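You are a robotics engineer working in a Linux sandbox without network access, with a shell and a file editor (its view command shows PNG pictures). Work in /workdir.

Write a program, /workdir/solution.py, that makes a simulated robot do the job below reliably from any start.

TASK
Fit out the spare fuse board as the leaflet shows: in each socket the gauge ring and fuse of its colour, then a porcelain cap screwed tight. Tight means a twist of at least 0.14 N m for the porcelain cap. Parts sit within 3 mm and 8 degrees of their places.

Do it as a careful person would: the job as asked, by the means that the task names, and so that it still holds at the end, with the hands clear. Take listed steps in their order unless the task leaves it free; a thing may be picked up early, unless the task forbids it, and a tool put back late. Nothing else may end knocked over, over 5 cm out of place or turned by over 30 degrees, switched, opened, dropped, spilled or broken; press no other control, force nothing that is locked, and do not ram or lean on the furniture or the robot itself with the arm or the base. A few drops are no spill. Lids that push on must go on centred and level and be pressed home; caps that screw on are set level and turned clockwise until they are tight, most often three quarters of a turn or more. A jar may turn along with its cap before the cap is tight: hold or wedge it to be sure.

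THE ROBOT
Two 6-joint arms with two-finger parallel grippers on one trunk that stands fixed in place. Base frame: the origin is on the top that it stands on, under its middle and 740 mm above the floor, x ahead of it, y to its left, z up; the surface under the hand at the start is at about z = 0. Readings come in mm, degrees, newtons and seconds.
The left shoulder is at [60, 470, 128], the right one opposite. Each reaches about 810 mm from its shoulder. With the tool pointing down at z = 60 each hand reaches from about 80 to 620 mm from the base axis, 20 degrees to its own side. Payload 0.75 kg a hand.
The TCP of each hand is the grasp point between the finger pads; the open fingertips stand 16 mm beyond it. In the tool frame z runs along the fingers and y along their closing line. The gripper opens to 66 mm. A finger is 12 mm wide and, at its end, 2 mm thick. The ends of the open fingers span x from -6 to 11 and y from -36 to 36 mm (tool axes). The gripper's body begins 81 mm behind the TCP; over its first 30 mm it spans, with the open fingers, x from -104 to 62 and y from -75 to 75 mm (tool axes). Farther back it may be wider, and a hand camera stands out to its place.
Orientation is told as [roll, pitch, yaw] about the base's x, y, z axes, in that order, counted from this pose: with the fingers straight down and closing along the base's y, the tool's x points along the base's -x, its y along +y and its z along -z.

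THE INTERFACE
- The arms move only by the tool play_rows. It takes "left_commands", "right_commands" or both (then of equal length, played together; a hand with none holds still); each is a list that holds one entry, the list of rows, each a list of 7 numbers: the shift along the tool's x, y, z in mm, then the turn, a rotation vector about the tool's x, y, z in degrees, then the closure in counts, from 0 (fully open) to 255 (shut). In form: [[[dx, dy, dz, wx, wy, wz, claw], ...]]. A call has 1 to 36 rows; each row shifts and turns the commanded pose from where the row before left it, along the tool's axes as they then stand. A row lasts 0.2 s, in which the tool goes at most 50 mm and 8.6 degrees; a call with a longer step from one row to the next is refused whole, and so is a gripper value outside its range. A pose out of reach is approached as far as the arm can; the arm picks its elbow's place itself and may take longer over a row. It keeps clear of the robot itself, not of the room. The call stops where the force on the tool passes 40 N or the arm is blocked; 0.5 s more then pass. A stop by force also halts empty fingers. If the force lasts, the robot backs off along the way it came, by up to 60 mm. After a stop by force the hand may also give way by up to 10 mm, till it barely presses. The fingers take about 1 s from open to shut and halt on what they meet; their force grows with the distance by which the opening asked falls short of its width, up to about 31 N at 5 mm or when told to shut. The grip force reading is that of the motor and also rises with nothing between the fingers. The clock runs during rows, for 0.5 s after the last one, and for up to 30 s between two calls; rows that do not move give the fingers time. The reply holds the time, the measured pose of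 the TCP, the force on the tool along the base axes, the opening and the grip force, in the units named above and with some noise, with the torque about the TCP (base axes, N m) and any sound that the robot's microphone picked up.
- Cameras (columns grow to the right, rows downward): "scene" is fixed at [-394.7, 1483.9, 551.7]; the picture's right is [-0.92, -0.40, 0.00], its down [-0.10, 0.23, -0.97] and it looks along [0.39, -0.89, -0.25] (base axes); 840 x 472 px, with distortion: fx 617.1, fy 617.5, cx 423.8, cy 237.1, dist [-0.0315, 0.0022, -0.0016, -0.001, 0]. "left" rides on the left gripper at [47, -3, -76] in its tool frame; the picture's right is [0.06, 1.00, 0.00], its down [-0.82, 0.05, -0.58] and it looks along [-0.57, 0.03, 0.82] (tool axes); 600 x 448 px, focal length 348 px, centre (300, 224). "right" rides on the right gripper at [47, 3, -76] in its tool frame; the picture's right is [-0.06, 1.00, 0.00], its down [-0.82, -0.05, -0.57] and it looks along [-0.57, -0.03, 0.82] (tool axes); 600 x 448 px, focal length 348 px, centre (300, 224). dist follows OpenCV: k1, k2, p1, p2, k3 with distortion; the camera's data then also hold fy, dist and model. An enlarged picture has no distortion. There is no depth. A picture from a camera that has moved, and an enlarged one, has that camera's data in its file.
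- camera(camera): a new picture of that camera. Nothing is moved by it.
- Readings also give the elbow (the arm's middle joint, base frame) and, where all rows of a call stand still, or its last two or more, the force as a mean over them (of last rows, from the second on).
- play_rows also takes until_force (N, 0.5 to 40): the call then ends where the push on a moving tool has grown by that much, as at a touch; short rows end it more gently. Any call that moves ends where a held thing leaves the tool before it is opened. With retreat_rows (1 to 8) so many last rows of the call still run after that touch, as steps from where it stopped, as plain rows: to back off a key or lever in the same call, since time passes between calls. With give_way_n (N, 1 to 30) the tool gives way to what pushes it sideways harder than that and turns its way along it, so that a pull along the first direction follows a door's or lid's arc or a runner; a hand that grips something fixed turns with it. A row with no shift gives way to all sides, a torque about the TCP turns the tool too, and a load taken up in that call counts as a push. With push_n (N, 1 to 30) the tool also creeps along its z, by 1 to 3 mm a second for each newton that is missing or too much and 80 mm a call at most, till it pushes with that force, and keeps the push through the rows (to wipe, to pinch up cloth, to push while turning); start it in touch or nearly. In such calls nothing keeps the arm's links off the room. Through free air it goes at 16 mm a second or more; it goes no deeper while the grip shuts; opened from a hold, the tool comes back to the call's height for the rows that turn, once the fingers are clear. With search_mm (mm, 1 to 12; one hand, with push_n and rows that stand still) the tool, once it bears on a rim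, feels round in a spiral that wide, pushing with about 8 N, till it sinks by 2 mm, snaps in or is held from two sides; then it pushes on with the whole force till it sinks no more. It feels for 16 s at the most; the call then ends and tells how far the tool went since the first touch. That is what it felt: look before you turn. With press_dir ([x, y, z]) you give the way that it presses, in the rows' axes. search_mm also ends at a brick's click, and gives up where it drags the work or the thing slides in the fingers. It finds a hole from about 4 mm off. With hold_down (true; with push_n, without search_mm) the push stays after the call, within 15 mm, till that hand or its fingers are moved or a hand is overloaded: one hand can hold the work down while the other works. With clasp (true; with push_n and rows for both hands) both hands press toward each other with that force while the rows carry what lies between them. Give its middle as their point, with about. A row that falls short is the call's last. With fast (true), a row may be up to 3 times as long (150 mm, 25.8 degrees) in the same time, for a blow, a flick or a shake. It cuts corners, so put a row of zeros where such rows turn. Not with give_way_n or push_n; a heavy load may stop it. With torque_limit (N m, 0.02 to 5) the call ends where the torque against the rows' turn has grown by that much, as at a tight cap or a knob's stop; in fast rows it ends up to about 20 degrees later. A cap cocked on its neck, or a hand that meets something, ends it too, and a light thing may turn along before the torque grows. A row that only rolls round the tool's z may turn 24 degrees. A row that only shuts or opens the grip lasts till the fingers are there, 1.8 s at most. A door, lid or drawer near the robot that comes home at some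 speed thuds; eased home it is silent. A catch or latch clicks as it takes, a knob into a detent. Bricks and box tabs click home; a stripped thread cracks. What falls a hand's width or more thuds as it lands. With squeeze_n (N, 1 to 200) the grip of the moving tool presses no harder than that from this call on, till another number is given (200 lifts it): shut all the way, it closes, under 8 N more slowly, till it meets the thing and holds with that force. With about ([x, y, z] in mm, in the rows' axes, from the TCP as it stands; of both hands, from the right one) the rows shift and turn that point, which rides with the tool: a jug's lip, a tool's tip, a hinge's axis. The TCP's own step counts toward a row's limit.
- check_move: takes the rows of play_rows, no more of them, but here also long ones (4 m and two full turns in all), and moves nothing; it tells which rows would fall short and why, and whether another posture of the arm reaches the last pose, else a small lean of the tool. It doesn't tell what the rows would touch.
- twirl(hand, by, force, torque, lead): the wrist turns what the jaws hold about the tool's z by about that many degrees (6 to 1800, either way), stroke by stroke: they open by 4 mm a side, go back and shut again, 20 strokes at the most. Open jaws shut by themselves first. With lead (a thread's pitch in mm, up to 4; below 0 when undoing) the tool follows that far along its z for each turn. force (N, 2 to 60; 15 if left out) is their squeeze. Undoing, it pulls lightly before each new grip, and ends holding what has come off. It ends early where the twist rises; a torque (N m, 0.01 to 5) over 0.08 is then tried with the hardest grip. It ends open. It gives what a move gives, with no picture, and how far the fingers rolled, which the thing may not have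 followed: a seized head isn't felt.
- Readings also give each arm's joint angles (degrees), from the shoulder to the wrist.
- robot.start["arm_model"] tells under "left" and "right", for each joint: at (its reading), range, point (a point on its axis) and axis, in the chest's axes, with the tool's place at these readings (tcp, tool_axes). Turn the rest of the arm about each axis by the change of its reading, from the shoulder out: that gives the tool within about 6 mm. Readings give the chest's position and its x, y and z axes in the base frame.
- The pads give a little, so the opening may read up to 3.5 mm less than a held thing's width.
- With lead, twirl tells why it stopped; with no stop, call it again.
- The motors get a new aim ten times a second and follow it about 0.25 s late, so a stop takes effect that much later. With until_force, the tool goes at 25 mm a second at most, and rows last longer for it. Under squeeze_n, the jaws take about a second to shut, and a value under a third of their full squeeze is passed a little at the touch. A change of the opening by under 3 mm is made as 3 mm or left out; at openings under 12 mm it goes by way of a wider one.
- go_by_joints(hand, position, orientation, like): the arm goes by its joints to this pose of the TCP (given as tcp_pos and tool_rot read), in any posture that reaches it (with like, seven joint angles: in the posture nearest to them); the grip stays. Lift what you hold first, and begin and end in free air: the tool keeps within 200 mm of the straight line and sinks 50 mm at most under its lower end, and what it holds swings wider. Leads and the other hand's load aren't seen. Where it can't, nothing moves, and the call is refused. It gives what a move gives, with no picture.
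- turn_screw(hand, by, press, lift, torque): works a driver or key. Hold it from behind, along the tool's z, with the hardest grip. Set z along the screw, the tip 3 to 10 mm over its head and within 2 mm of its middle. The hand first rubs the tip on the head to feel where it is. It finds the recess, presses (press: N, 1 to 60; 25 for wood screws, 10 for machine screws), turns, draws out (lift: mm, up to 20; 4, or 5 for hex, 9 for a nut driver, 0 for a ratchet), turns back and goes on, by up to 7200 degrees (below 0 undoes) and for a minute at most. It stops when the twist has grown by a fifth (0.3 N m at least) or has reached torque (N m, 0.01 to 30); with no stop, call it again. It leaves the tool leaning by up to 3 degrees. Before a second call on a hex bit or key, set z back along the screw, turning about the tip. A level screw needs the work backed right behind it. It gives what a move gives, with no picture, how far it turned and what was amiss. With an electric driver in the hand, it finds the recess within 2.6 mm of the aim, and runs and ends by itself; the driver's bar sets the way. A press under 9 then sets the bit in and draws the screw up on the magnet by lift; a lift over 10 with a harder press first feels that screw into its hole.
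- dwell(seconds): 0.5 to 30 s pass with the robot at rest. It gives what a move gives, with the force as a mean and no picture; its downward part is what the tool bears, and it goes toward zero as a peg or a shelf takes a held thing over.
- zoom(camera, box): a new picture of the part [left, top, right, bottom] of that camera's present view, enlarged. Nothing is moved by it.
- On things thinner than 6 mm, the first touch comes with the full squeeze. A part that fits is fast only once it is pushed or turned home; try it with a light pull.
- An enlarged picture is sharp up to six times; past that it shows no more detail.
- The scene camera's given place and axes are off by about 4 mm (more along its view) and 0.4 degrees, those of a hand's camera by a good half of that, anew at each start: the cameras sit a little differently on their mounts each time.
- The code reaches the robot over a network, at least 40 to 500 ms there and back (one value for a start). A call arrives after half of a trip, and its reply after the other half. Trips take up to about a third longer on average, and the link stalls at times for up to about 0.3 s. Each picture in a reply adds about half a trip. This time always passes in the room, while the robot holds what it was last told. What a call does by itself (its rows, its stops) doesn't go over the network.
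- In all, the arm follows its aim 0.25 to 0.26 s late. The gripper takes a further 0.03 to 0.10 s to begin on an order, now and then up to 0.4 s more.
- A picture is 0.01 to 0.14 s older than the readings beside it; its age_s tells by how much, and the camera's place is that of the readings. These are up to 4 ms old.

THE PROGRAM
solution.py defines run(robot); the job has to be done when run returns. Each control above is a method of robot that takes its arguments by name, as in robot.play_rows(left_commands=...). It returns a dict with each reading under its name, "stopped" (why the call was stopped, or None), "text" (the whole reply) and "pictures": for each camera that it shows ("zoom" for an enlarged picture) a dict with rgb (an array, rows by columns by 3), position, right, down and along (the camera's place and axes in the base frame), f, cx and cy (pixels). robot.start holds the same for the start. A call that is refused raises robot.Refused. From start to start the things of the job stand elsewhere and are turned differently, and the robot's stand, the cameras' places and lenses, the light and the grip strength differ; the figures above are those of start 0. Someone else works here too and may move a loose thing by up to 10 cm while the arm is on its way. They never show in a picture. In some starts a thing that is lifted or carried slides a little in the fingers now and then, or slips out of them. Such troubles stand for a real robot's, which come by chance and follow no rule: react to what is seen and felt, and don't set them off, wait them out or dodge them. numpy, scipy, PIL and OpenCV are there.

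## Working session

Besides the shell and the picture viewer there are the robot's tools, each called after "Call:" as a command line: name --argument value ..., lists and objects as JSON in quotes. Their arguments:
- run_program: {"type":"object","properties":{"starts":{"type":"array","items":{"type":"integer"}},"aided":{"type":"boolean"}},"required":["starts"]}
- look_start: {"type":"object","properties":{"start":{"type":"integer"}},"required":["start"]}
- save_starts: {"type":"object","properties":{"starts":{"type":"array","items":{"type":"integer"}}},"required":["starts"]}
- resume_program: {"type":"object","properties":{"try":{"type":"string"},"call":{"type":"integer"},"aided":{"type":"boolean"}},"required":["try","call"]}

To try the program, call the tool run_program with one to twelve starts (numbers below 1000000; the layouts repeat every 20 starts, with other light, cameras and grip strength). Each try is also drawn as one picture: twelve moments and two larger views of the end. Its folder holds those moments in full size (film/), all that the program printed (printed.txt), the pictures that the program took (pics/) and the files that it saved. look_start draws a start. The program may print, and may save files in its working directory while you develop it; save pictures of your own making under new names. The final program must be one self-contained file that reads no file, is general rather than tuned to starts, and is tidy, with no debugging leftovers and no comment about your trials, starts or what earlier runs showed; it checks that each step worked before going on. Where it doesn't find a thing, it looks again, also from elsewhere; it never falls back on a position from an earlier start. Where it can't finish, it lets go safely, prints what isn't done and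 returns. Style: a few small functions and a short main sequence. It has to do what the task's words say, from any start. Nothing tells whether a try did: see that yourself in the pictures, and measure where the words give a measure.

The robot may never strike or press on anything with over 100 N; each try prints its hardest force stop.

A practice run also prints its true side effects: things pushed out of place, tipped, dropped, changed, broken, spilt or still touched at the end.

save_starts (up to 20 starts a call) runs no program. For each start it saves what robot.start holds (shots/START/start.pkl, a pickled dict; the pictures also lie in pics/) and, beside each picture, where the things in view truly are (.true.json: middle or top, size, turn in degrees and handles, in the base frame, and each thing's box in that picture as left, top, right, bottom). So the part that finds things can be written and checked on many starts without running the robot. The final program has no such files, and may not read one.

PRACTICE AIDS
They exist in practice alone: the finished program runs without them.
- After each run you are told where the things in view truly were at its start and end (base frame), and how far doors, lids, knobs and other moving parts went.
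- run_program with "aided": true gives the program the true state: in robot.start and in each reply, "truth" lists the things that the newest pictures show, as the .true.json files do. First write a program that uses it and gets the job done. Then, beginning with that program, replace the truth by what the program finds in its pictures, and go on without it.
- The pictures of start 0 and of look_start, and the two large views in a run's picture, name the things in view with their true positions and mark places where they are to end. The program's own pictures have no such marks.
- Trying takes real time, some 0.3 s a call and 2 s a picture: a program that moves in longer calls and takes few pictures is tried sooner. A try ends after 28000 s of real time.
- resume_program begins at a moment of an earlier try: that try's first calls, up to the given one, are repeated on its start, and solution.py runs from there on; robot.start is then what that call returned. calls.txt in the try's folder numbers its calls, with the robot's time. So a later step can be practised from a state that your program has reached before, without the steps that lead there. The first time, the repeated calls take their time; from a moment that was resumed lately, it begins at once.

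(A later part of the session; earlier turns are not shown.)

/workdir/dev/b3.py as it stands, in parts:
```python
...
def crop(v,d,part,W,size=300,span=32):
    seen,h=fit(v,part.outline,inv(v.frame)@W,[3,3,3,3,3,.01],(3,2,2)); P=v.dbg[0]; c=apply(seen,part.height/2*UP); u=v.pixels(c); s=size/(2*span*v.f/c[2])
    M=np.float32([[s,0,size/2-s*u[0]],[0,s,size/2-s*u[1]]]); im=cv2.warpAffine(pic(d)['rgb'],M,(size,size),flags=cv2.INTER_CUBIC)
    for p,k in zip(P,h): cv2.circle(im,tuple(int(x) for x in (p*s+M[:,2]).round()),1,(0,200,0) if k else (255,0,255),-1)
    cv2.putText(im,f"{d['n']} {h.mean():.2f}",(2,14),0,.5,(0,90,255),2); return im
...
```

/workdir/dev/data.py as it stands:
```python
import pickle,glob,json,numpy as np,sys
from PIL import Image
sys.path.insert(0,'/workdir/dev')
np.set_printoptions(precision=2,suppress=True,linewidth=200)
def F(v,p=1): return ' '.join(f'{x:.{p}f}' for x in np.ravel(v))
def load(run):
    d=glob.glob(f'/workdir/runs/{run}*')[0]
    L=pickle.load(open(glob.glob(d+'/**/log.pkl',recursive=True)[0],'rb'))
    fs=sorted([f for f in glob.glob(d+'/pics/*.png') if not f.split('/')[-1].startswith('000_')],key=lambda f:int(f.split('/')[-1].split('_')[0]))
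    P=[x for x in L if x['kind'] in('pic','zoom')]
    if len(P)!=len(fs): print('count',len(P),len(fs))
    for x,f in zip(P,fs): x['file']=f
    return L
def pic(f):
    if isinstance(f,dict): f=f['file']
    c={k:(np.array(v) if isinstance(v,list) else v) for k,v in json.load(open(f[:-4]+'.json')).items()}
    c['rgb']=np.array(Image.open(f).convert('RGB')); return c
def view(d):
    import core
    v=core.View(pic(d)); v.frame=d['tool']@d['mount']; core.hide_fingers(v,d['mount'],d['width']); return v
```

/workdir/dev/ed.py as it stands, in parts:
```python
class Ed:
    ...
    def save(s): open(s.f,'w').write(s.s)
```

View /workdir/dev/m.png

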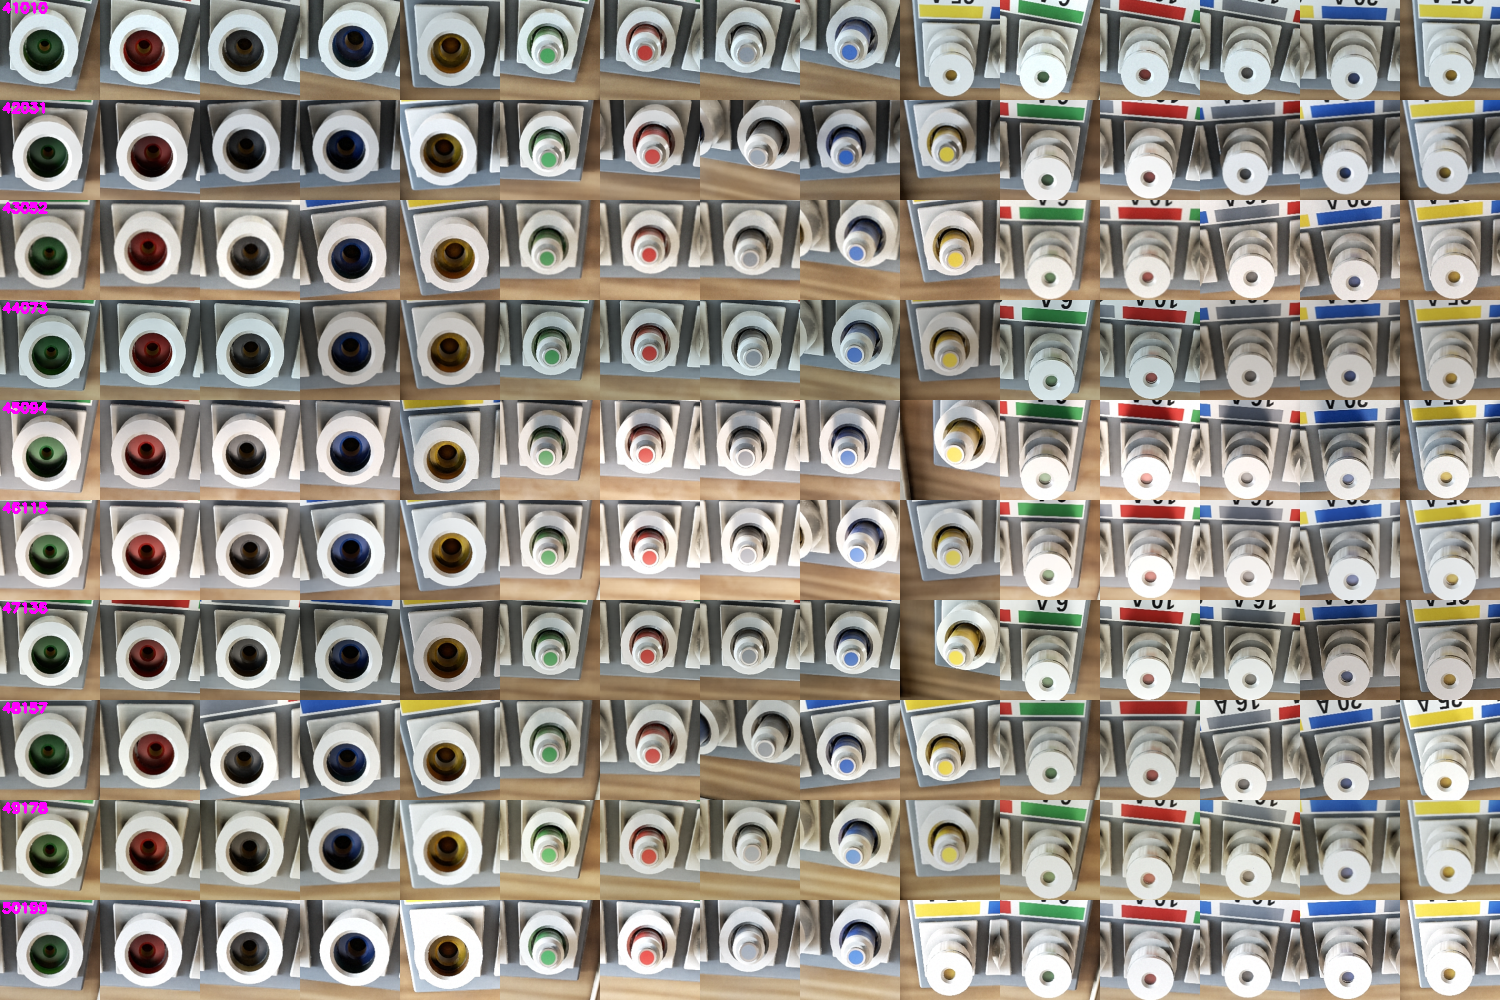

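```bash
cd /workdir/dev; cmp ../solution.py final_029.py && echo same
```

```text
same
```

Call:
run_program --starts '[51000,52021,53042,54063,55084,56105,57126,58147,59168,60189]'

```text
start 51000: the program ran to its end; ended at 1532 s after 928 calls; force stops 0; side effects: none; picture: runs/030_start51000/film.png
truly, at the start (base frame, mm): spare fuse board middle [405.0, -56.0, 27.0], turned -89.0 degrees; gauge ring middle [289.0, 231.0, 12.0], turned -86.0 degrees; fuse cartridge middle [439.0, 302.0, 32.0], turned -86.0 degrees; gauge ring middle [349.0, 360.0, 12.0], turned -86.0 degrees; fuse cartridge middle [445.0, 214.0, 32.0], turned -86.0 degrees; gauge ring middle [319.0, 293.0, 12.0], turned -86.0 degrees; fuse cartridge middle [432.0, 390.0, 32.0], turned -86.0 degrees; gauge ring middle [280.0, 350.0, 12.0], turned -86.0 degrees; fuse cartridge middle [442.0, 258.0, 32.0], turned -86.0 degrees; gauge ring middle [359.0, 231.0, 12.0], turned -86.0 degrees; fuse cartridge middle [436.0, 346.0, 32.0], turned -86.0 degrees; porcelain cap middle [259.0, -363.0, 24.0], turned -91.0 degrees; porcelain cap middle [222.0, -465.0, 24.0], turned -82.0 degrees; porcelain cap middle [322.0, -424.0, 24.0], turned -91.0 degrees; porcelain cap middle [389.0, -365.0, 24.0], turned -91.0 degrees; porcelain cap middle [386.0, -485.0, 24.0], turned -91.0 degrees
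truly, at the end (base frame, mm): spare fuse board middle [403.0, -54.0, 27.0], turned -88.0 degrees; fuse cartridge middle [414.0, 72.0, 53.0], turned -94.0 degrees; fuse cartridge middle [415.0, 9.0, 53.0], turned -135.0 degrees; gauge ring middle [418.0, -54.0, 35.0], turned 81.0 degrees; fuse cartridge middle [417.0, -54.0, 53.0], turned -140.0 degrees; gauge ring middle [419.0, -117.0, 35.0], turned 119.0 degrees; fuse cartridge middle [419.0, -116.0, 53.0], turned 103.0 degrees; porcelain cap middle [414.0, 72.0, 63.0], turned -25.0 degrees; porcelain cap middle [419.0, -117.0, 63.0], turned -166.0 degrees; porcelain cap middle [415.0, 9.0, 63.0], turned -66.0 degrees; porcelain cap middle [417.0, -54.0, 63.0], turned -145.0 degrees; porcelain cap tray middle [347.0, -424.0, 7.0], turned -91.0 degrees; fuse tray middle [379.0, 300.0, 11.0], turned -86.0 degrees; yellow t-shirt middle [442.0, 549.0, 32.0], its own corners (two of the hem, then the upper outer ends) [[521.0, 553.0, 1.0], [449.0, 545.0, 1.0], [393.0, 647.0, 1.0], [497.0, 472.0, 1.0]], the middle of its top edge [358.0, 571.0, 5.0], 20% lying open; fuse board leaflet middle [628.0, -164.0, 133.0], turned -90.0 degrees
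ring for the grey socket: it is not where it was
fuse for the green socket: it slipped out of the fingers
cap for the green socket: tight at 0.47 N m
cap for the red socket: tight at 0.39 N m
cap for the yellow socket: tight at 0.54 N m
cap for the blue socket: tight at 0.46 N m
cap for the grey socket: tight at 0.44 N m
All rings, fuses and caps are fitted.

start 52021: the program ran to its end; ended at 1638 s after 903 calls; force stops 0; side effects: none; picture: runs/030_start52021/film.png
truly, at the start (base frame, mm): spare fuse board middle [408.0, -52.0, 27.0], turned -78.0 degrees; gauge ring middle [304.0, 220.0, 12.0], turned -82.0 degrees; fuse cartridge middle [449.0, 301.0, 32.0], turned -82.0 degrees; gauge ring middle [356.0, 354.0, 12.0], turned -82.0 degrees; fuse cartridge middle [461.0, 214.0, 32.0], turned -82.0 degrees; gauge ring middle [330.0, 285.0, 12.0], turned -82.0 degrees; fuse cartridge middle [437.0, 388.0, 32.0], turned -82.0 degrees; gauge ring middle [287.0, 339.0, 12.0], turned -82.0 degrees; fuse cartridge middle [455.0, 257.0, 32.0], turned -82.0 degrees; gauge ring middle [374.0, 225.0, 12.0], turned -82.0 degrees; fuse cartridge middle [443.0, 344.0, 32.0], turned -82.0 degrees; porcelain cap middle [285.0, -385.0, 24.0], turned 70.0 degrees; porcelain cap middle [360.0, -382.0, 24.0], turned -90.0 degrees; porcelain cap middle [425.0, -322.0, 24.0], turned -90.0 degrees; porcelain cap middle [425.0, -442.0, 24.0], turned -90.0 degrees; fuse tray middle [395.0, 293.0, 11.0], turned -82.0 degrees
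truly, at the end (base frame, mm): spare fuse board middle [408.0, -51.0, 27.0], turned -78.0 degrees; fuse cartridge middle [395.0, 75.0, 53.0], turned -72.0 degrees; fuse cartridge middle [408.0, 13.0, 53.0], turned -134.0 degrees; gauge ring middle [422.0, -47.0, 35.0], turned -180.0 degrees; fuse cartridge middle [422.0, -48.0, 53.0], turned -145.0 degrees; fuse cartridge middle [435.0, -109.0, 53.0], turned 88.0 degrees; porcelain cap middle [408.0, 14.0, 63.0], turned 74.0 degrees; porcelain cap middle [422.0, -48.0, 63.0], turned -71.0 degrees; porcelain cap middle [395.0, 75.0, 63.0], turned -14.0 degrees; porcelain cap middle [449.0, -171.0, 63.0], turned -180.0 degrees; porcelain cap middle [436.0, -109.0, 63.0], turned -178.0 degrees; porcelain cap tray middle [385.0, -382.0, 7.0], turned -90.0 degrees; fuse tray middle [388.0, 297.0, 11.0], turned -82.0 degrees; yellow t-shirt middle [442.0, 549.0, 32.0], its own corners (two of the hem, then the upper outer ends) [[521.0, 553.0, 1.0], [449.0, 545.0, 1.0], [393.0, 647.0, 1.0], [497.0, 472.0, 1.0]], the middle of its top edge [358.0, 571.0, 5.0], 20% lying open
ring for the grey socket: it did not stay as it was put
cap for the green socket: tight at 0.52 N m
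cap for the red socket: tight at 0.44 N m
cap for the yellow socket: tight at 0.56 N m
cap for the blue socket: tight at 0.46 N m
cap for the grey socket: tight at 0.53 N m
All rings, fuses and caps are fitted.

start 53042: the program ran to its end; ended at 1353 s after 889 calls; force stops 0; side effects: none; picture: runs/030_start53042/film.png
truly, at the start (base frame, mm): spare fuse board middle [392.0, 60.0, 27.0], turned -89.0 degrees; gauge ring middle [285.0, 298.0, 12.0], turned -90.0 degrees; fuse cartridge middle [440.0, 358.0, 32.0], turned -90.0 degrees; gauge ring middle [355.0, 423.0, 12.0], turned -90.0 degrees; fuse cartridge middle [440.0, 270.0, 32.0], turned -90.0 degrees; gauge ring middle [320.0, 358.0, 12.0], turned -90.0 degrees; fuse cartridge middle [440.0, 446.0, 32.0], turned -90.0 degrees; gauge ring middle [285.0, 418.0, 12.0], turned -90.0 degrees; fuse cartridge middle [440.0, 314.0, 32.0], turned -90.0 degrees; gauge ring middle [355.0, 293.0, 12.0], turned -90.0 degrees; fuse cartridge middle [440.0, 402.0, 32.0], turned -90.0 degrees; porcelain cap middle [277.0, -298.0, 24.0], turned 126.0 degrees; porcelain cap middle [180.0, -244.0, 19.0], turned -93.0 degrees; porcelain cap middle [360.0, -282.0, 24.0], turned -90.0 degrees; porcelain cap middle [425.0, -222.0, 24.0], turned -90.0 degrees; fuse tray middle [385.0, 358.0, 11.0], turned -90.0 degrees
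truly, at the end (base frame, mm): spare fuse board middle [388.0, 58.0, 27.0], turned -90.0 degrees; fuse cartridge middle [402.0, 121.0, 53.0], turned -91.0 degrees; fuse cartridge middle [402.0, 58.0, 53.0], turned -94.0 degrees; fuse cartridge middle [402.0, -5.0, 53.0], turned -144.0 degrees; porcelain cap middle [402.0, 184.0, 63.0], turned -100.0 degrees; porcelain cap middle [402.0, 58.0, 63.0], turned -63.0 degrees; porcelain cap middle [402.0, 121.0, 63.0], turned -31.0 degrees; porcelain cap middle [402.0, -5.0, 63.0], turned -143.0 degrees; porcelain cap middle [403.0, -68.0, 63.0], turned 180.0 degrees; fuse tray middle [381.0, 359.0, 11.0], turned -90.0 degrees; porcelain cap tray middle [385.0, -282.0, 7.0], turned -90.0 degrees; yellow t-shirt middle [442.0, 649.0, 32.0], its own corners (two of the hem, then the upper outer ends) [[521.0, 653.0, 1.0], [449.0, 645.0, 1.0], [393.0, 747.0, 1.0], [497.0, 572.0, 1.0]], the middle of its top edge [358.0, 671.0, 5.0], 20% lying open
cap for the green socket: it is not where it was
cap for the green socket: tight at 0.37 N m
cap for the red socket: tight at 0.46 N m
cap for the yellow socket: tight at 0.44 N m
cap for the blue socket: tight at 0.48 N m
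cap for the grey socket: tight at 0.45 N m
All rings, fuses and caps are fitted.

start 54063: the program ran to its end; ended at 1311 s after 800 calls; force stops 0; side effects: none; picture: runs/030_start54063/film.png
truly, at the start (base frame, mm): spare fuse board middle [406.0, 52.0, 27.0], turned -97.0 degrees; gauge ring middle [301.0, 328.0, 12.0], turned -90.0 degrees; fuse cartridge middle [456.0, 388.0, 32.0], turned -90.0 degrees; gauge ring middle [371.0, 453.0, 12.0], turned -90.0 degrees; fuse cartridge middle [456.0, 300.0, 32.0], turned -90.0 degrees; gauge ring middle [336.0, 388.0, 12.0], turned -90.0 degrees; fuse cartridge middle [456.0, 476.0, 32.0], turned -90.0 degrees; gauge ring middle [301.0, 448.0, 12.0], turned -90.0 degrees; fuse cartridge middle [456.0, 344.0, 32.0], turned -90.0 degrees; gauge ring middle [371.0, 323.0, 12.0], turned -90.0 degrees; fuse cartridge middle [456.0, 432.0, 32.0], turned -90.0 degrees; porcelain cap middle [103.0, -314.0, 19.0], turned -13.0 degrees; porcelain cap middle [295.0, -342.0, 24.0], turned -90.0 degrees; porcelain cap middle [360.0, -282.0, 24.0], turned -90.0 degrees; porcelain cap middle [425.0, -222.0, 24.0], turned -90.0 degrees; porcelain cap middle [425.0, -342.0, 24.0], turned -90.0 degrees
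truly, at the end (base frame, mm): spare fuse board middle [404.0, 53.0, 27.0], turned -97.0 degrees; fuse cartridge middle [418.0, 52.0, 53.0], turned -69.0 degrees; fuse cartridge middle [410.0, -11.0, 53.0], turned -156.0 degrees; porcelain cap middle [418.0, 52.0, 63.0], turned -31.0 degrees; porcelain cap middle [434.0, 177.0, 63.0], turned -36.0 degrees; porcelain cap middle [426.0, 114.0, 63.0], turned -37.0 degrees; porcelain cap middle [411.0, -11.0, 63.0], turned -151.0 degrees; porcelain cap middle [403.0, -73.0, 63.0], turned 179.0 degrees; porcelain cap tray middle [385.0, -282.0, 7.0], turned -90.0 degrees; fuse tray middle [392.0, 390.0, 11.0], turned -90.0 degrees; yellow t-shirt middle [442.0, 649.0, 32.0], its own corners (two of the hem, then the upper outer ends) [[521.0, 653.0, 1.0], [449.0, 645.0, 1.0], [393.0, 747.0, 1.0], [496.0, 572.0, 1.0]], the middle of its top edge [358.0, 671.0, 5.0], 20% lying open
cap for the green socket: tight at 0.59 N m
cap for the red socket: tight at 0.39 N m
cap for the yellow socket: tight at 0.50 N m
cap for the blue socket: tight at 0.39 N m
cap for the grey socket: tight at 0.43 N m
All rings, fuses and caps are fitted.

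start 55084: the program ran to its end; ended at 1935 s after 1144 calls; force stops 0; side effects: none; picture: runs/030_start55084/film.png
truly, at the start (base frame, mm): spare fuse board middle [408.0, -8.0, 27.0], turned -97.0 degrees; gauge ring middle [285.0, 248.0, 12.0], turned -90.0 degrees; fuse cartridge middle [440.0, 308.0, 32.0], turned -90.0 degrees; gauge ring middle [355.0, 373.0, 12.0], turned -90.0 degrees; fuse cartridge middle [440.0, 220.0, 32.0], turned -90.0 degrees; gauge ring middle [320.0, 308.0, 12.0], turned -90.0 degrees; fuse cartridge middle [440.0, 396.0, 32.0], turned -90.0 degrees; gauge ring middle [285.0, 368.0, 12.0], turned -90.0 degrees; fuse cartridge middle [440.0, 264.0, 32.0], turned -90.0 degrees; gauge ring middle [355.0, 243.0, 12.0], turned -90.0 degrees; fuse cartridge middle [440.0, 352.0, 32.0], turned -90.0 degrees; porcelain cap middle [264.0, -333.0, 24.0], turned -17.0 degrees; porcelain cap middle [258.0, -407.0, 24.0], turned -79.0 degrees; porcelain cap middle [360.0, -332.0, 24.0], turned -90.0 degrees; porcelain cap middle [425.0, -272.0, 24.0], turned -90.0 degrees; porcelain cap middle [425.0, -392.0, 24.0], turned -90.0 degrees
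truly, at the end (base frame, mm): spare fuse board middle [407.0, -8.0, 27.0], turned -96.0 degrees; fuse cartridge middle [428.0, 53.0, 53.0], turned -134.0 degrees; gauge ring middle [421.0, -9.0, 35.0], turned 169.0 degrees; fuse cartridge middle [420.0, -9.0, 53.0], turned -142.0 degrees; gauge ring middle [414.0, -72.0, 35.0], turned 106.0 degrees; fuse cartridge middle [414.0, -72.0, 53.0], turned -148.0 degrees; porcelain cap middle [427.0, 54.0, 63.0], turned 149.0 degrees; porcelain cap middle [406.0, -134.0, 63.0], turned 171.0 degrees; porcelain cap middle [434.0, 116.0, 63.0], turned -16.0 degrees; porcelain cap middle [420.0, -9.0, 63.0], turned 120.0 degrees; porcelain cap middle [413.0, -72.0, 63.0], turned -180.0 degrees; porcelain cap tray middle [385.0, -332.0, 7.0], turned -90.0 degrees; fuse tray middle [381.0, 309.0, 11.0], turned -90.0 degrees; yellow t-shirt middle [442.0, 599.0, 32.0], its own corners (two of the hem, then the upper outer ends) [[521.0, 603.0, 1.0], [449.0, 595.0, 1.0], [393.0, 697.0, 1.0], [497.0, 522.0, 1.0]], the middle of its top edge [358.0, 621.0, 5.0], 20% lying open
ring for the yellow socket: it is not where it was
cap for the green socket: tight at 0.58 N m
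cap for the red socket: it slipped out of the fingers
cap for the red socket: tight at 0.59 N m
cap for the yellow socket: tight at 0.48 N m
cap for the blue socket: tight at 0.45 N m
cap for the grey socket: it slipped out of the fingers
cap for the grey socket: tight at 0.37 N m
All rings, fuses and caps are fitted.

start 56105: the program ran to its end; ended at 1446 s after 868 calls; force stops 0; side effects: none; picture: runs/030_start56105/film.png
truly, at the start (base frame, mm): spare fuse board middle [403.0, -55.0, 27.0], turned -85.0 degrees; gauge ring middle [305.0, 254.0, 12.0], turned -94.0 degrees; fuse cartridge middle [464.0, 302.0, 32.0], turned -94.0 degrees; gauge ring middle [384.0, 373.0, 12.0], turned -94.0 degrees; fuse cartridge middle [457.0, 214.0, 32.0], turned -94.0 degrees; gauge ring middle [344.0, 311.0, 12.0], turned -94.0 degrees; fuse cartridge middle [471.0, 390.0, 32.0], turned -94.0 degrees; gauge ring middle [314.0, 374.0, 12.0], turned -94.0 degrees; fuse cartridge middle [461.0, 258.0, 32.0], turned -94.0 degrees; gauge ring middle [374.0, 244.0, 12.0], turned -94.0 degrees; fuse cartridge middle [467.0, 346.0, 32.0], turned -94.0 degrees; porcelain cap middle [228.0, -387.0, 24.0], turned -96.0 degrees; porcelain cap middle [232.0, -487.0, 24.0], turned -87.0 degrees; porcelain cap middle [335.0, -395.0, 24.0], turned -91.0 degrees; porcelain cap middle [402.0, -336.0, 24.0], turned -91.0 degrees; porcelain cap middle [399.0, -456.0, 24.0], turned -91.0 degrees
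truly, at the end (base frame, mm): spare fuse board middle [403.0, -54.0, 27.0], turned -85.0 degrees; fuse cartridge middle [406.0, 72.0, 53.0], turned -95.0 degrees; fuse cartridge middle [412.0, 10.0, 53.0], turned -147.0 degrees; gauge ring middle [417.0, -54.0, 35.0], turned 107.0 degrees; fuse cartridge middle [417.0, -53.0, 53.0], turned -151.0 degrees; gauge ring middle [422.0, -116.0, 35.0], turned 107.0 degrees; fuse cartridge middle [422.0, -115.0, 53.0], turned 82.0 degrees; porcelain cap middle [422.0, -116.0, 63.0], turned 147.0 degrees; porcelain cap middle [428.0, -179.0, 63.0], turned -168.0 degrees; porcelain cap middle [406.0, 72.0, 63.0], turned -14.0 degrees; porcelain cap middle [411.0, 10.0, 63.0], turned -85.0 degrees; porcelain cap middle [417.0, -53.0, 63.0], turned 154.0 degrees; porcelain cap tray middle [359.0, -395.0, 7.0], turned -91.0 degrees; fuse tray middle [402.0, 309.0, 11.0], turned -95.0 degrees; yellow t-shirt middle [442.0, 549.0, 32.0], its own corners (two of the hem, then the upper outer ends) [[521.0, 553.0, 1.0], [449.0, 545.0, 1.0], [393.0, 647.0, 1.0], [496.0, 472.0, 1.0]], the middle of its top edge [358.0, 571.0, 5.0], 20% lying open; fuse board leaflet middle [639.0, -132.0, 133.0], turned -89.0 degrees
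cap for the green socket: tight at 0.47 N m
cap for the red socket: tight at 0.55 N m
cap for the yellow socket: tight at 0.51 N m
cap for the blue socket: tight at 0.37 N m
cap for the grey socket: tight at 0.41 N m
All rings, fuses and caps are fitted.

start 57126: the program ran to its end; ended at 1366 s after 839 calls; force stops 0; side effects: none; picture: runs/030_start57126/film.png
truly, at the start (base frame, mm): spare fuse board middle [325.0, -12.0, 27.0], turned -90.0 degrees; gauge ring middle [235.0, 248.0, 12.0], turned -90.0 degrees; fuse cartridge middle [390.0, 308.0, 32.0], turned -90.0 degrees; gauge ring middle [305.0, 373.0, 12.0], turned -90.0 degrees; fuse cartridge middle [390.0, 220.0, 32.0], turned -90.0 degrees; gauge ring middle [270.0, 308.0, 12.0], turned -90.0 degrees; fuse cartridge middle [390.0, 396.0, 32.0], turned -90.0 degrees; gauge ring middle [235.0, 368.0, 12.0], turned -90.0 degrees; fuse cartridge middle [390.0, 264.0, 32.0], turned -90.0 degrees; gauge ring middle [305.0, 243.0, 12.0], turned -90.0 degrees; fuse cartridge middle [390.0, 352.0, 32.0], turned -90.0 degrees; porcelain cap middle [240.0, -322.0, 24.0], turned -21.0 degrees; porcelain cap middle [94.0, -335.0, 19.0], turned -6.0 degrees; porcelain cap middle [310.0, -332.0, 24.0], turned -90.0 degrees; porcelain cap middle [375.0, -272.0, 24.0], turned -90.0 degrees; porcelain cap middle [375.0, -392.0, 24.0], turned -90.0 degrees
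truly, at the end (base frame, mm): spare fuse board middle [325.0, -11.0, 27.0], turned -90.0 degrees; fuse cartridge middle [339.0, 115.0, 53.0], turned -89.0 degrees; fuse cartridge middle [338.0, 52.0, 53.0], turned -90.0 degrees; gauge ring middle [339.0, -10.0, 35.0], turned -109.0 degrees; fuse cartridge middle [339.0, -11.0, 53.0], turned -149.0 degrees; gauge ring middle [338.0, -74.0, 35.0], turned 107.0 degrees; fuse cartridge middle [339.0, -74.0, 53.0], turned -144.0 degrees; porcelain cap middle [339.0, -74.0, 63.0], turned -153.0 degrees; porcelain cap middle [339.0, -11.0, 63.0], turned -133.0 degrees; porcelain cap middle [338.0, 115.0, 63.0], turned -20.0 degrees; porcelain cap middle [339.0, -137.0, 63.0], turned 179.0 degrees; porcelain cap middle [339.0, 52.0, 63.0], turned 8.0 degrees; porcelain cap tray middle [335.0, -332.0, 7.0], turned -90.0 degrees; fuse tray middle [331.0, 310.0, 11.0], turned -90.0 degrees; yellow t-shirt middle [392.0, 599.0, 32.0], its own corners (two of the hem, then the upper outer ends) [[471.0, 603.0, 1.0], [399.0, 595.0, 1.0], [343.0, 697.0, 1.0], [446.0, 522.0, 1.0]], the middle of its top edge [308.0, 621.0, 5.0], 20% lying open
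cap for the green socket: tight at 0.41 N m
cap for the red socket: tight at 0.49 N m
cap for the yellow socket: tight at 0.46 N m
cap for the blue socket: tight at 0.55 N m
cap for the grey socket: tight at 0.55 N m
All rings, fuses and caps are fitted.

start 58147: the program ran to its end; ended at 1411 s after 831 calls; force stops 0; side effects: none; picture: runs/030_start58147/film.png
truly, at the start (base frame, mm): spare fuse board middle [390.0, 58.0, 27.0], turned -89.0 degrees; gauge ring middle [291.0, 325.0, 12.0], turned -84.0 degrees; fuse cartridge middle [439.0, 400.0, 32.0], turned -84.0 degrees; gauge ring middle [348.0, 456.0, 12.0], turned -84.0 degrees; fuse cartridge middle [448.0, 312.0, 32.0], turned -84.0 degrees; gauge ring middle [320.0, 388.0, 12.0], turned -84.0 degrees; fuse cartridge middle [431.0, 487.0, 32.0], turned -84.0 degrees; gauge ring middle [279.0, 444.0, 12.0], turned -84.0 degrees; fuse cartridge middle [444.0, 356.0, 32.0], turned -84.0 degrees; gauge ring middle [361.0, 327.0, 12.0], turned -84.0 degrees; fuse cartridge middle [435.0, 444.0, 32.0], turned -84.0 degrees; porcelain cap middle [280.0, -276.0, 24.0], turned -158.0 degrees; porcelain cap middle [201.0, -342.0, 19.0], turned 161.0 degrees; porcelain cap middle [360.0, -282.0, 24.0], turned -90.0 degrees; porcelain cap middle [425.0, -222.0, 24.0], turned -90.0 degrees; fuse tray middle [385.0, 395.0, 11.0], turned -84.0 degrees
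truly, at the end (base frame, mm): spare fuse board middle [388.0, 57.0, 27.0], turned -90.0 degrees; fuse cartridge middle [402.0, 183.0, 53.0], turned -89.0 degrees; fuse cartridge middle [403.0, 120.0, 53.0], turned -84.0 degrees; fuse cartridge middle [403.0, 57.0, 53.0], turned -85.0 degrees; fuse cartridge middle [402.0, -6.0, 53.0], turned -132.0 degrees; porcelain cap middle [402.0, 120.0, 63.0], turned -106.0 degrees; porcelain cap middle [402.0, 57.0, 63.0], turned -148.0 degrees; porcelain cap middle [402.0, 183.0, 63.0], turned -29.0 degrees; porcelain cap middle [402.0, -6.0, 63.0], turned -144.0 degrees; porcelain cap middle [402.0, -69.0, 63.0], turned -178.0 degrees; fuse tray middle [378.0, 396.0, 11.0], turned -85.0 degrees; porcelain cap tray middle [385.0, -282.0, 7.0], turned -90.0 degrees; yellow t-shirt middle [442.0, 649.0, 32.0], its own corners (two of the hem, then the upper outer ends) [[521.0, 653.0, 1.0], [449.0, 645.0, 1.0], [393.0, 747.0, 1.0], [496.0, 572.0, 1.0]], the middle of its top edge [358.0, 671.0, 5.0], 20% lying open
fuse for the blue socket: it slipped out of the fingers
cap for the green socket: tight at 0.42 N m
cap for the red socket: tight at 0.50 N m
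cap for the yellow socket: tight at 0.39 N m
cap for the blue socket: tight at 0.38 N m
cap for the grey socket: tight at 0.37 N m
All rings, fuses and caps are fitted.

start 59168: the program ran to its end; ended at 1325 s after 821 calls; force stops 0; side effects: none; picture: runs/030_start59168/film.png
truly, at the start (base frame, mm): spare fuse board middle [375.0, 38.0, 27.0], turned -90.0 degrees; gauge ring middle [285.0, 298.0, 12.0], turned -90.0 degrees; fuse cartridge middle [440.0, 358.0, 32.0], turned -90.0 degrees; gauge ring middle [355.0, 423.0, 12.0], turned -90.0 degrees; fuse cartridge middle [440.0, 270.0, 32.0], turned -90.0 degrees; gauge ring middle [320.0, 358.0, 12.0], turned -90.0 degrees; fuse cartridge middle [440.0, 446.0, 32.0], turned -90.0 degrees; gauge ring middle [285.0, 418.0, 12.0], turned -90.0 degrees; fuse cartridge middle [440.0, 314.0, 32.0], turned -90.0 degrees; gauge ring middle [355.0, 293.0, 12.0], turned -90.0 degrees; fuse cartridge middle [440.0, 402.0, 32.0], turned -90.0 degrees; porcelain cap middle [136.0, -259.0, 19.0], turned -40.0 degrees; porcelain cap middle [178.0, -341.0, 19.0], turned -46.0 degrees; porcelain cap middle [360.0, -282.0, 24.0], turned -90.0 degrees; porcelain cap middle [425.0, -222.0, 24.0], turned -90.0 degrees; porcelain cap middle [425.0, -342.0, 24.0], turned -90.0 degrees
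truly, at the end (base frame, mm): spare fuse board middle [373.0, 37.0, 27.0], turned -90.0 degrees; fuse cartridge middle [387.0, 100.0, 53.0], turned -90.0 degrees; fuse cartridge middle [388.0, 37.0, 53.0], turned -90.0 degrees; fuse cartridge middle [387.0, -26.0, 53.0], turned -153.0 degrees; porcelain cap middle [387.0, 37.0, 63.0], turned -15.0 degrees; porcelain cap middle [387.0, -26.0, 63.0], turned 127.0 degrees; porcelain cap middle [388.0, 163.0, 63.0], turned -34.0 degrees; porcelain cap middle [387.0, -89.0, 63.0], turned 180.0 degrees; porcelain cap middle [388.0, 100.0, 63.0], turned 3.0 degrees; fuse tray middle [380.0, 359.0, 11.0], turned -90.0 degrees; porcelain cap tray middle [385.0, -282.0, 7.0], turned -90.0 degrees; yellow t-shirt middle [442.0, 649.0, 32.0], its own corners (two of the hem, then the upper outer ends) [[521.0, 653.0, 1.0], [449.0, 645.0, 1.0], [393.0, 747.0, 1.0], [497.0, 572.0, 1.0]], the middle of its top edge [358.0, 671.0, 5.0], 20% lying open
cap for the green socket: tight at 0.49 N m
cap for the red socket: tight at 0.37 N m
cap for the yellow socket: tight at 0.46 N m
cap for the blue socket: tight at 0.38 N m
cap for the grey socket: tight at 0.51 N m
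All rings, fuses and caps are fitted.

start 60189: the program ran to its end; ended at 1849 s after 909 calls; force stops 0; side effects: none; picture: runs/030_start60189/film.png
truly, at the start (base frame, mm): spare fuse board middle [401.0, -50.0, 27.0], turned -96.0 degrees; gauge ring middle [286.0, 216.0, 12.0], turned -85.0 degrees; fuse cartridge middle [435.0, 290.0, 32.0], turned -85.0 degrees; gauge ring middle [344.0, 347.0, 12.0], turned -85.0 degrees; fuse cartridge middle [443.0, 202.0, 32.0], turned -85.0 degrees; gauge ring middle [315.0, 279.0, 12.0], turned -85.0 degrees; fuse cartridge middle [427.0, 378.0, 32.0], turned -85.0 degrees; gauge ring middle [275.0, 336.0, 12.0], turned -85.0 degrees; fuse cartridge middle [439.0, 246.0, 32.0], turned -85.0 degrees; gauge ring middle [356.0, 217.0, 12.0], turned -85.0 degrees; fuse cartridge middle [431.0, 334.0, 32.0], turned -85.0 degrees; porcelain cap middle [264.0, -445.0, 24.0], turned -68.0 degrees; porcelain cap middle [353.0, -415.0, 24.0], turned -85.0 degrees; porcelain cap middle [413.0, -350.0, 24.0], turned -85.0 degrees; porcelain cap middle [422.0, -470.0, 24.0], turned -85.0 degrees; fuse tray middle [380.0, 285.0, 11.0], turned -85.0 degrees
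truly, at the end (base frame, mm): spare fuse board middle [398.0, -50.0, 27.0], turned -96.0 degrees; fuse cartridge middle [419.0, 12.0, 53.0], turned -148.0 degrees; gauge ring middle [412.0, -52.0, 35.0], turned -176.0 degrees; fuse cartridge middle [412.0, -51.0, 53.0], turned -140.0 degrees; gauge ring middle [407.0, -113.0, 35.0], turned 126.0 degrees; fuse cartridge middle [406.0, -114.0, 53.0], turned 94.0 degrees; porcelain cap middle [425.0, 74.0, 63.0], turned -34.0 degrees; porcelain cap middle [406.0, -114.0, 63.0], turned -165.0 degrees; porcelain cap middle [419.0, 12.0, 63.0], turned -52.0 degrees; porcelain cap middle [400.0, -176.0, 63.0], turned -176.0 degrees; porcelain cap middle [412.0, -51.0, 63.0], turned 168.0 degrees; fuse tray middle [375.0, 287.0, 11.0], turned -85.0 degrees; porcelain cap tray middle [378.0, -413.0, 7.0], turned -85.0 degrees; yellow t-shirt middle [442.0, 549.0, 32.0], its own corners (two of the hem, then the upper outer ends) [[521.0, 553.0, 1.0], [449.0, 545.0, 1.0], [393.0, 647.0, 1.0], [497.0, 472.0, 1.0]], the middle of its top edge [358.0, 571.0, 5.0], 20% lying open
ring for the green socket: it is not where it was
cap for the green socket: tight at 0.49 N m
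cap for the red socket: tight at 0.37 N m
cap for the yellow socket: tight at 0.56 N m
cap for the blue socket: tight at 0.48 N m
cap for the grey socket: tight at 0.57 N m
All rings, fuses and caps are fitted.
```

```bash
cd /workdir/dev; python3 chk.py 030 51000:404,-55,-88 52021:408,-51,-78 53042:390,59,-90 54063:405,53,-97 55084:407,-8,-96 56105:403,-54,-85 57126:325,-11,-90 58147:389,57,-90 59168:374,37,-90 60189:399,-50,-96; ls ../runs/030_start51000/film; python3 -c "
from PIL import Image
im=Image.open('../runs/030_start51000/film.png'); w,h=im.size; im=im.crop((0,int(h*.58),w,h)); im.thumbnail((1400,700)); im.save('m1.png')"; cmp ../solution.py final_029.py && echo same; grep -nE "#|open\(|truth|pickle" ../solution.py | cut -c1-150
```

```text
00_0s.png
01_43s.png
02_108s.png
03_162s.png
04_232s.png
05_338s.png
06_546s.png
07_754s.png
08_938s.png
09_1094s.png
10_1351s.png
11_1532s.png
same
19:COLOURS = ("green", "red", "grey", "blue", "yellow")  # the leaflet's order, from the left
22:STANCES = [(0, 0), (0, 180)] + [(yaw, 90) for yaw in range(0, 360, 15)]  # yaw and tilt of a part at rest
26:TIP, WIDE, REACH = 16.1, 66.0, 594.0  # fingertips past the TCP, full opening, shoulder to wrist at full stretch
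29:CLEAR = 112.0  # height of the fingertips on their way
40:# Geometry
80:# Seeing
191:# The board
288:# The arms
490:# The parts
497:        # Tubes: inner and outer radius, bottom, top; the first is the one to grip.
498:        # Rims: radius, height, and where white lies (1 above, -1 below, 0 unknown).
512:        self.place = np.array([330, -340 if kind == "cap" else 340, 0])  # where the search for it begins
602:# The job
827:    # Heights of the part's foot: for aiming, where it is first guided, where it is surely in, and where it is let go.
836:        part.inserted = part.kind == "cap"  # it meets its fuse on the way down
926:        if part.inserted and part.fuse:  # a cap that has come off again may have taken its fuse along
```

View /workdir/dev/m.png

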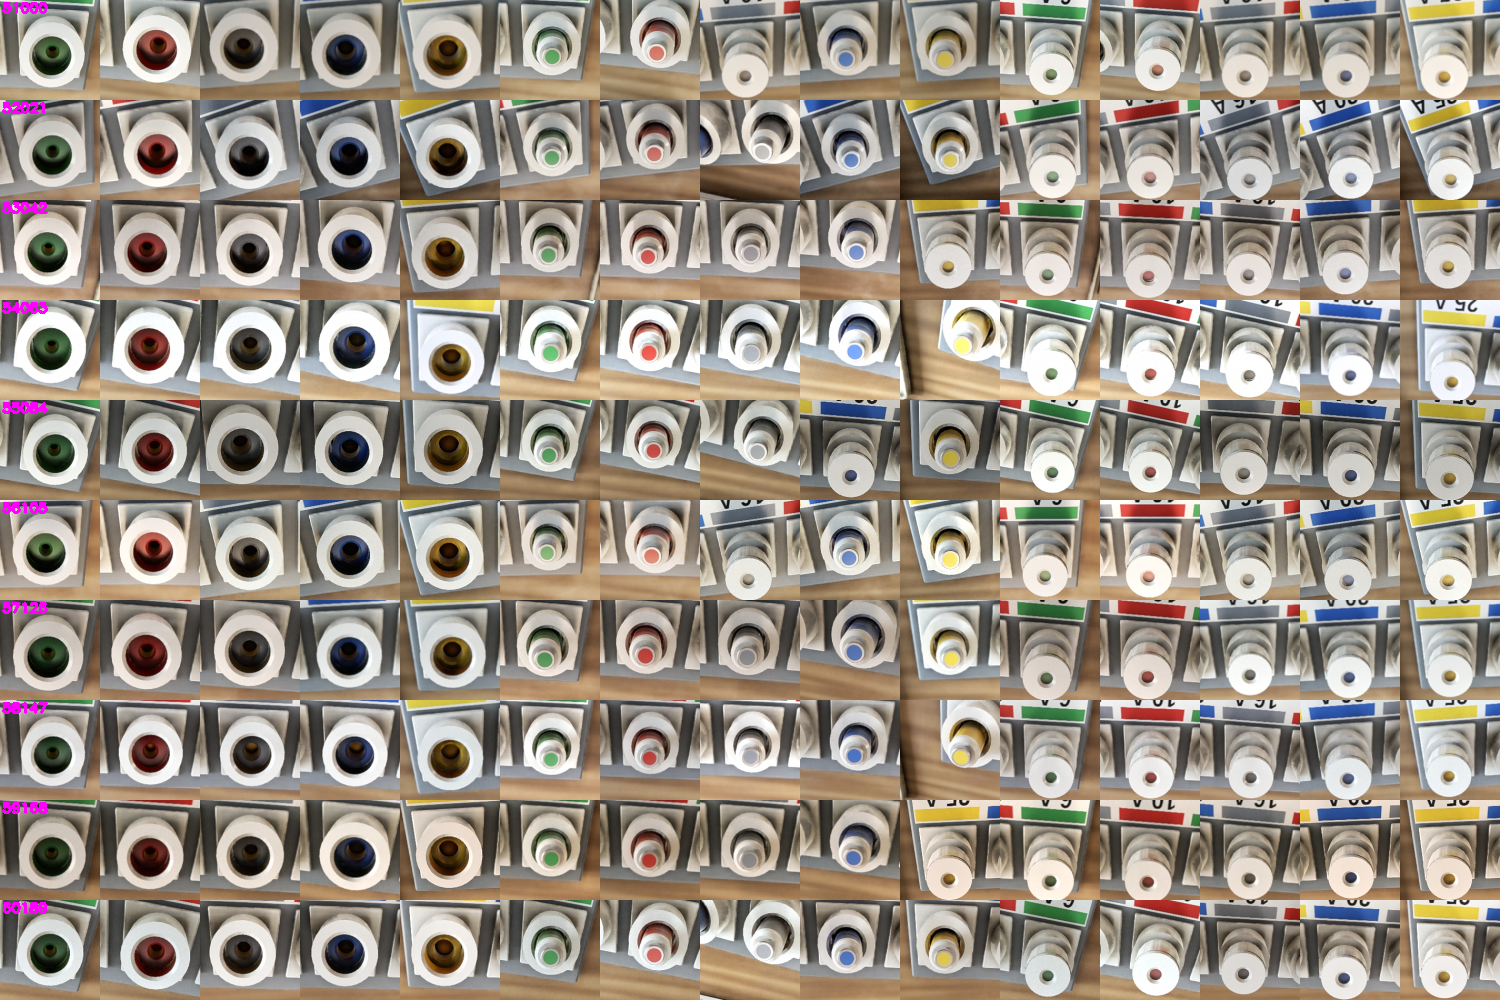

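View /workdir/dev/m1.png

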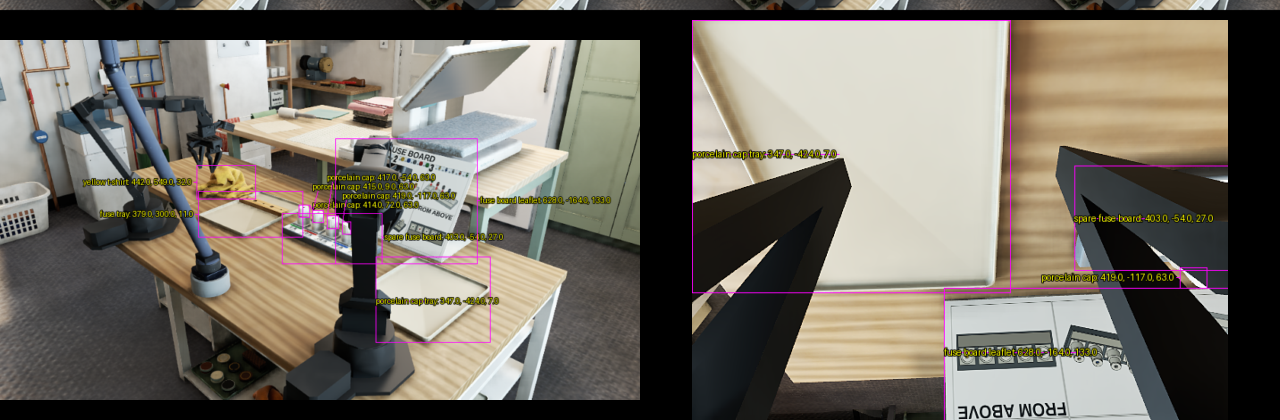

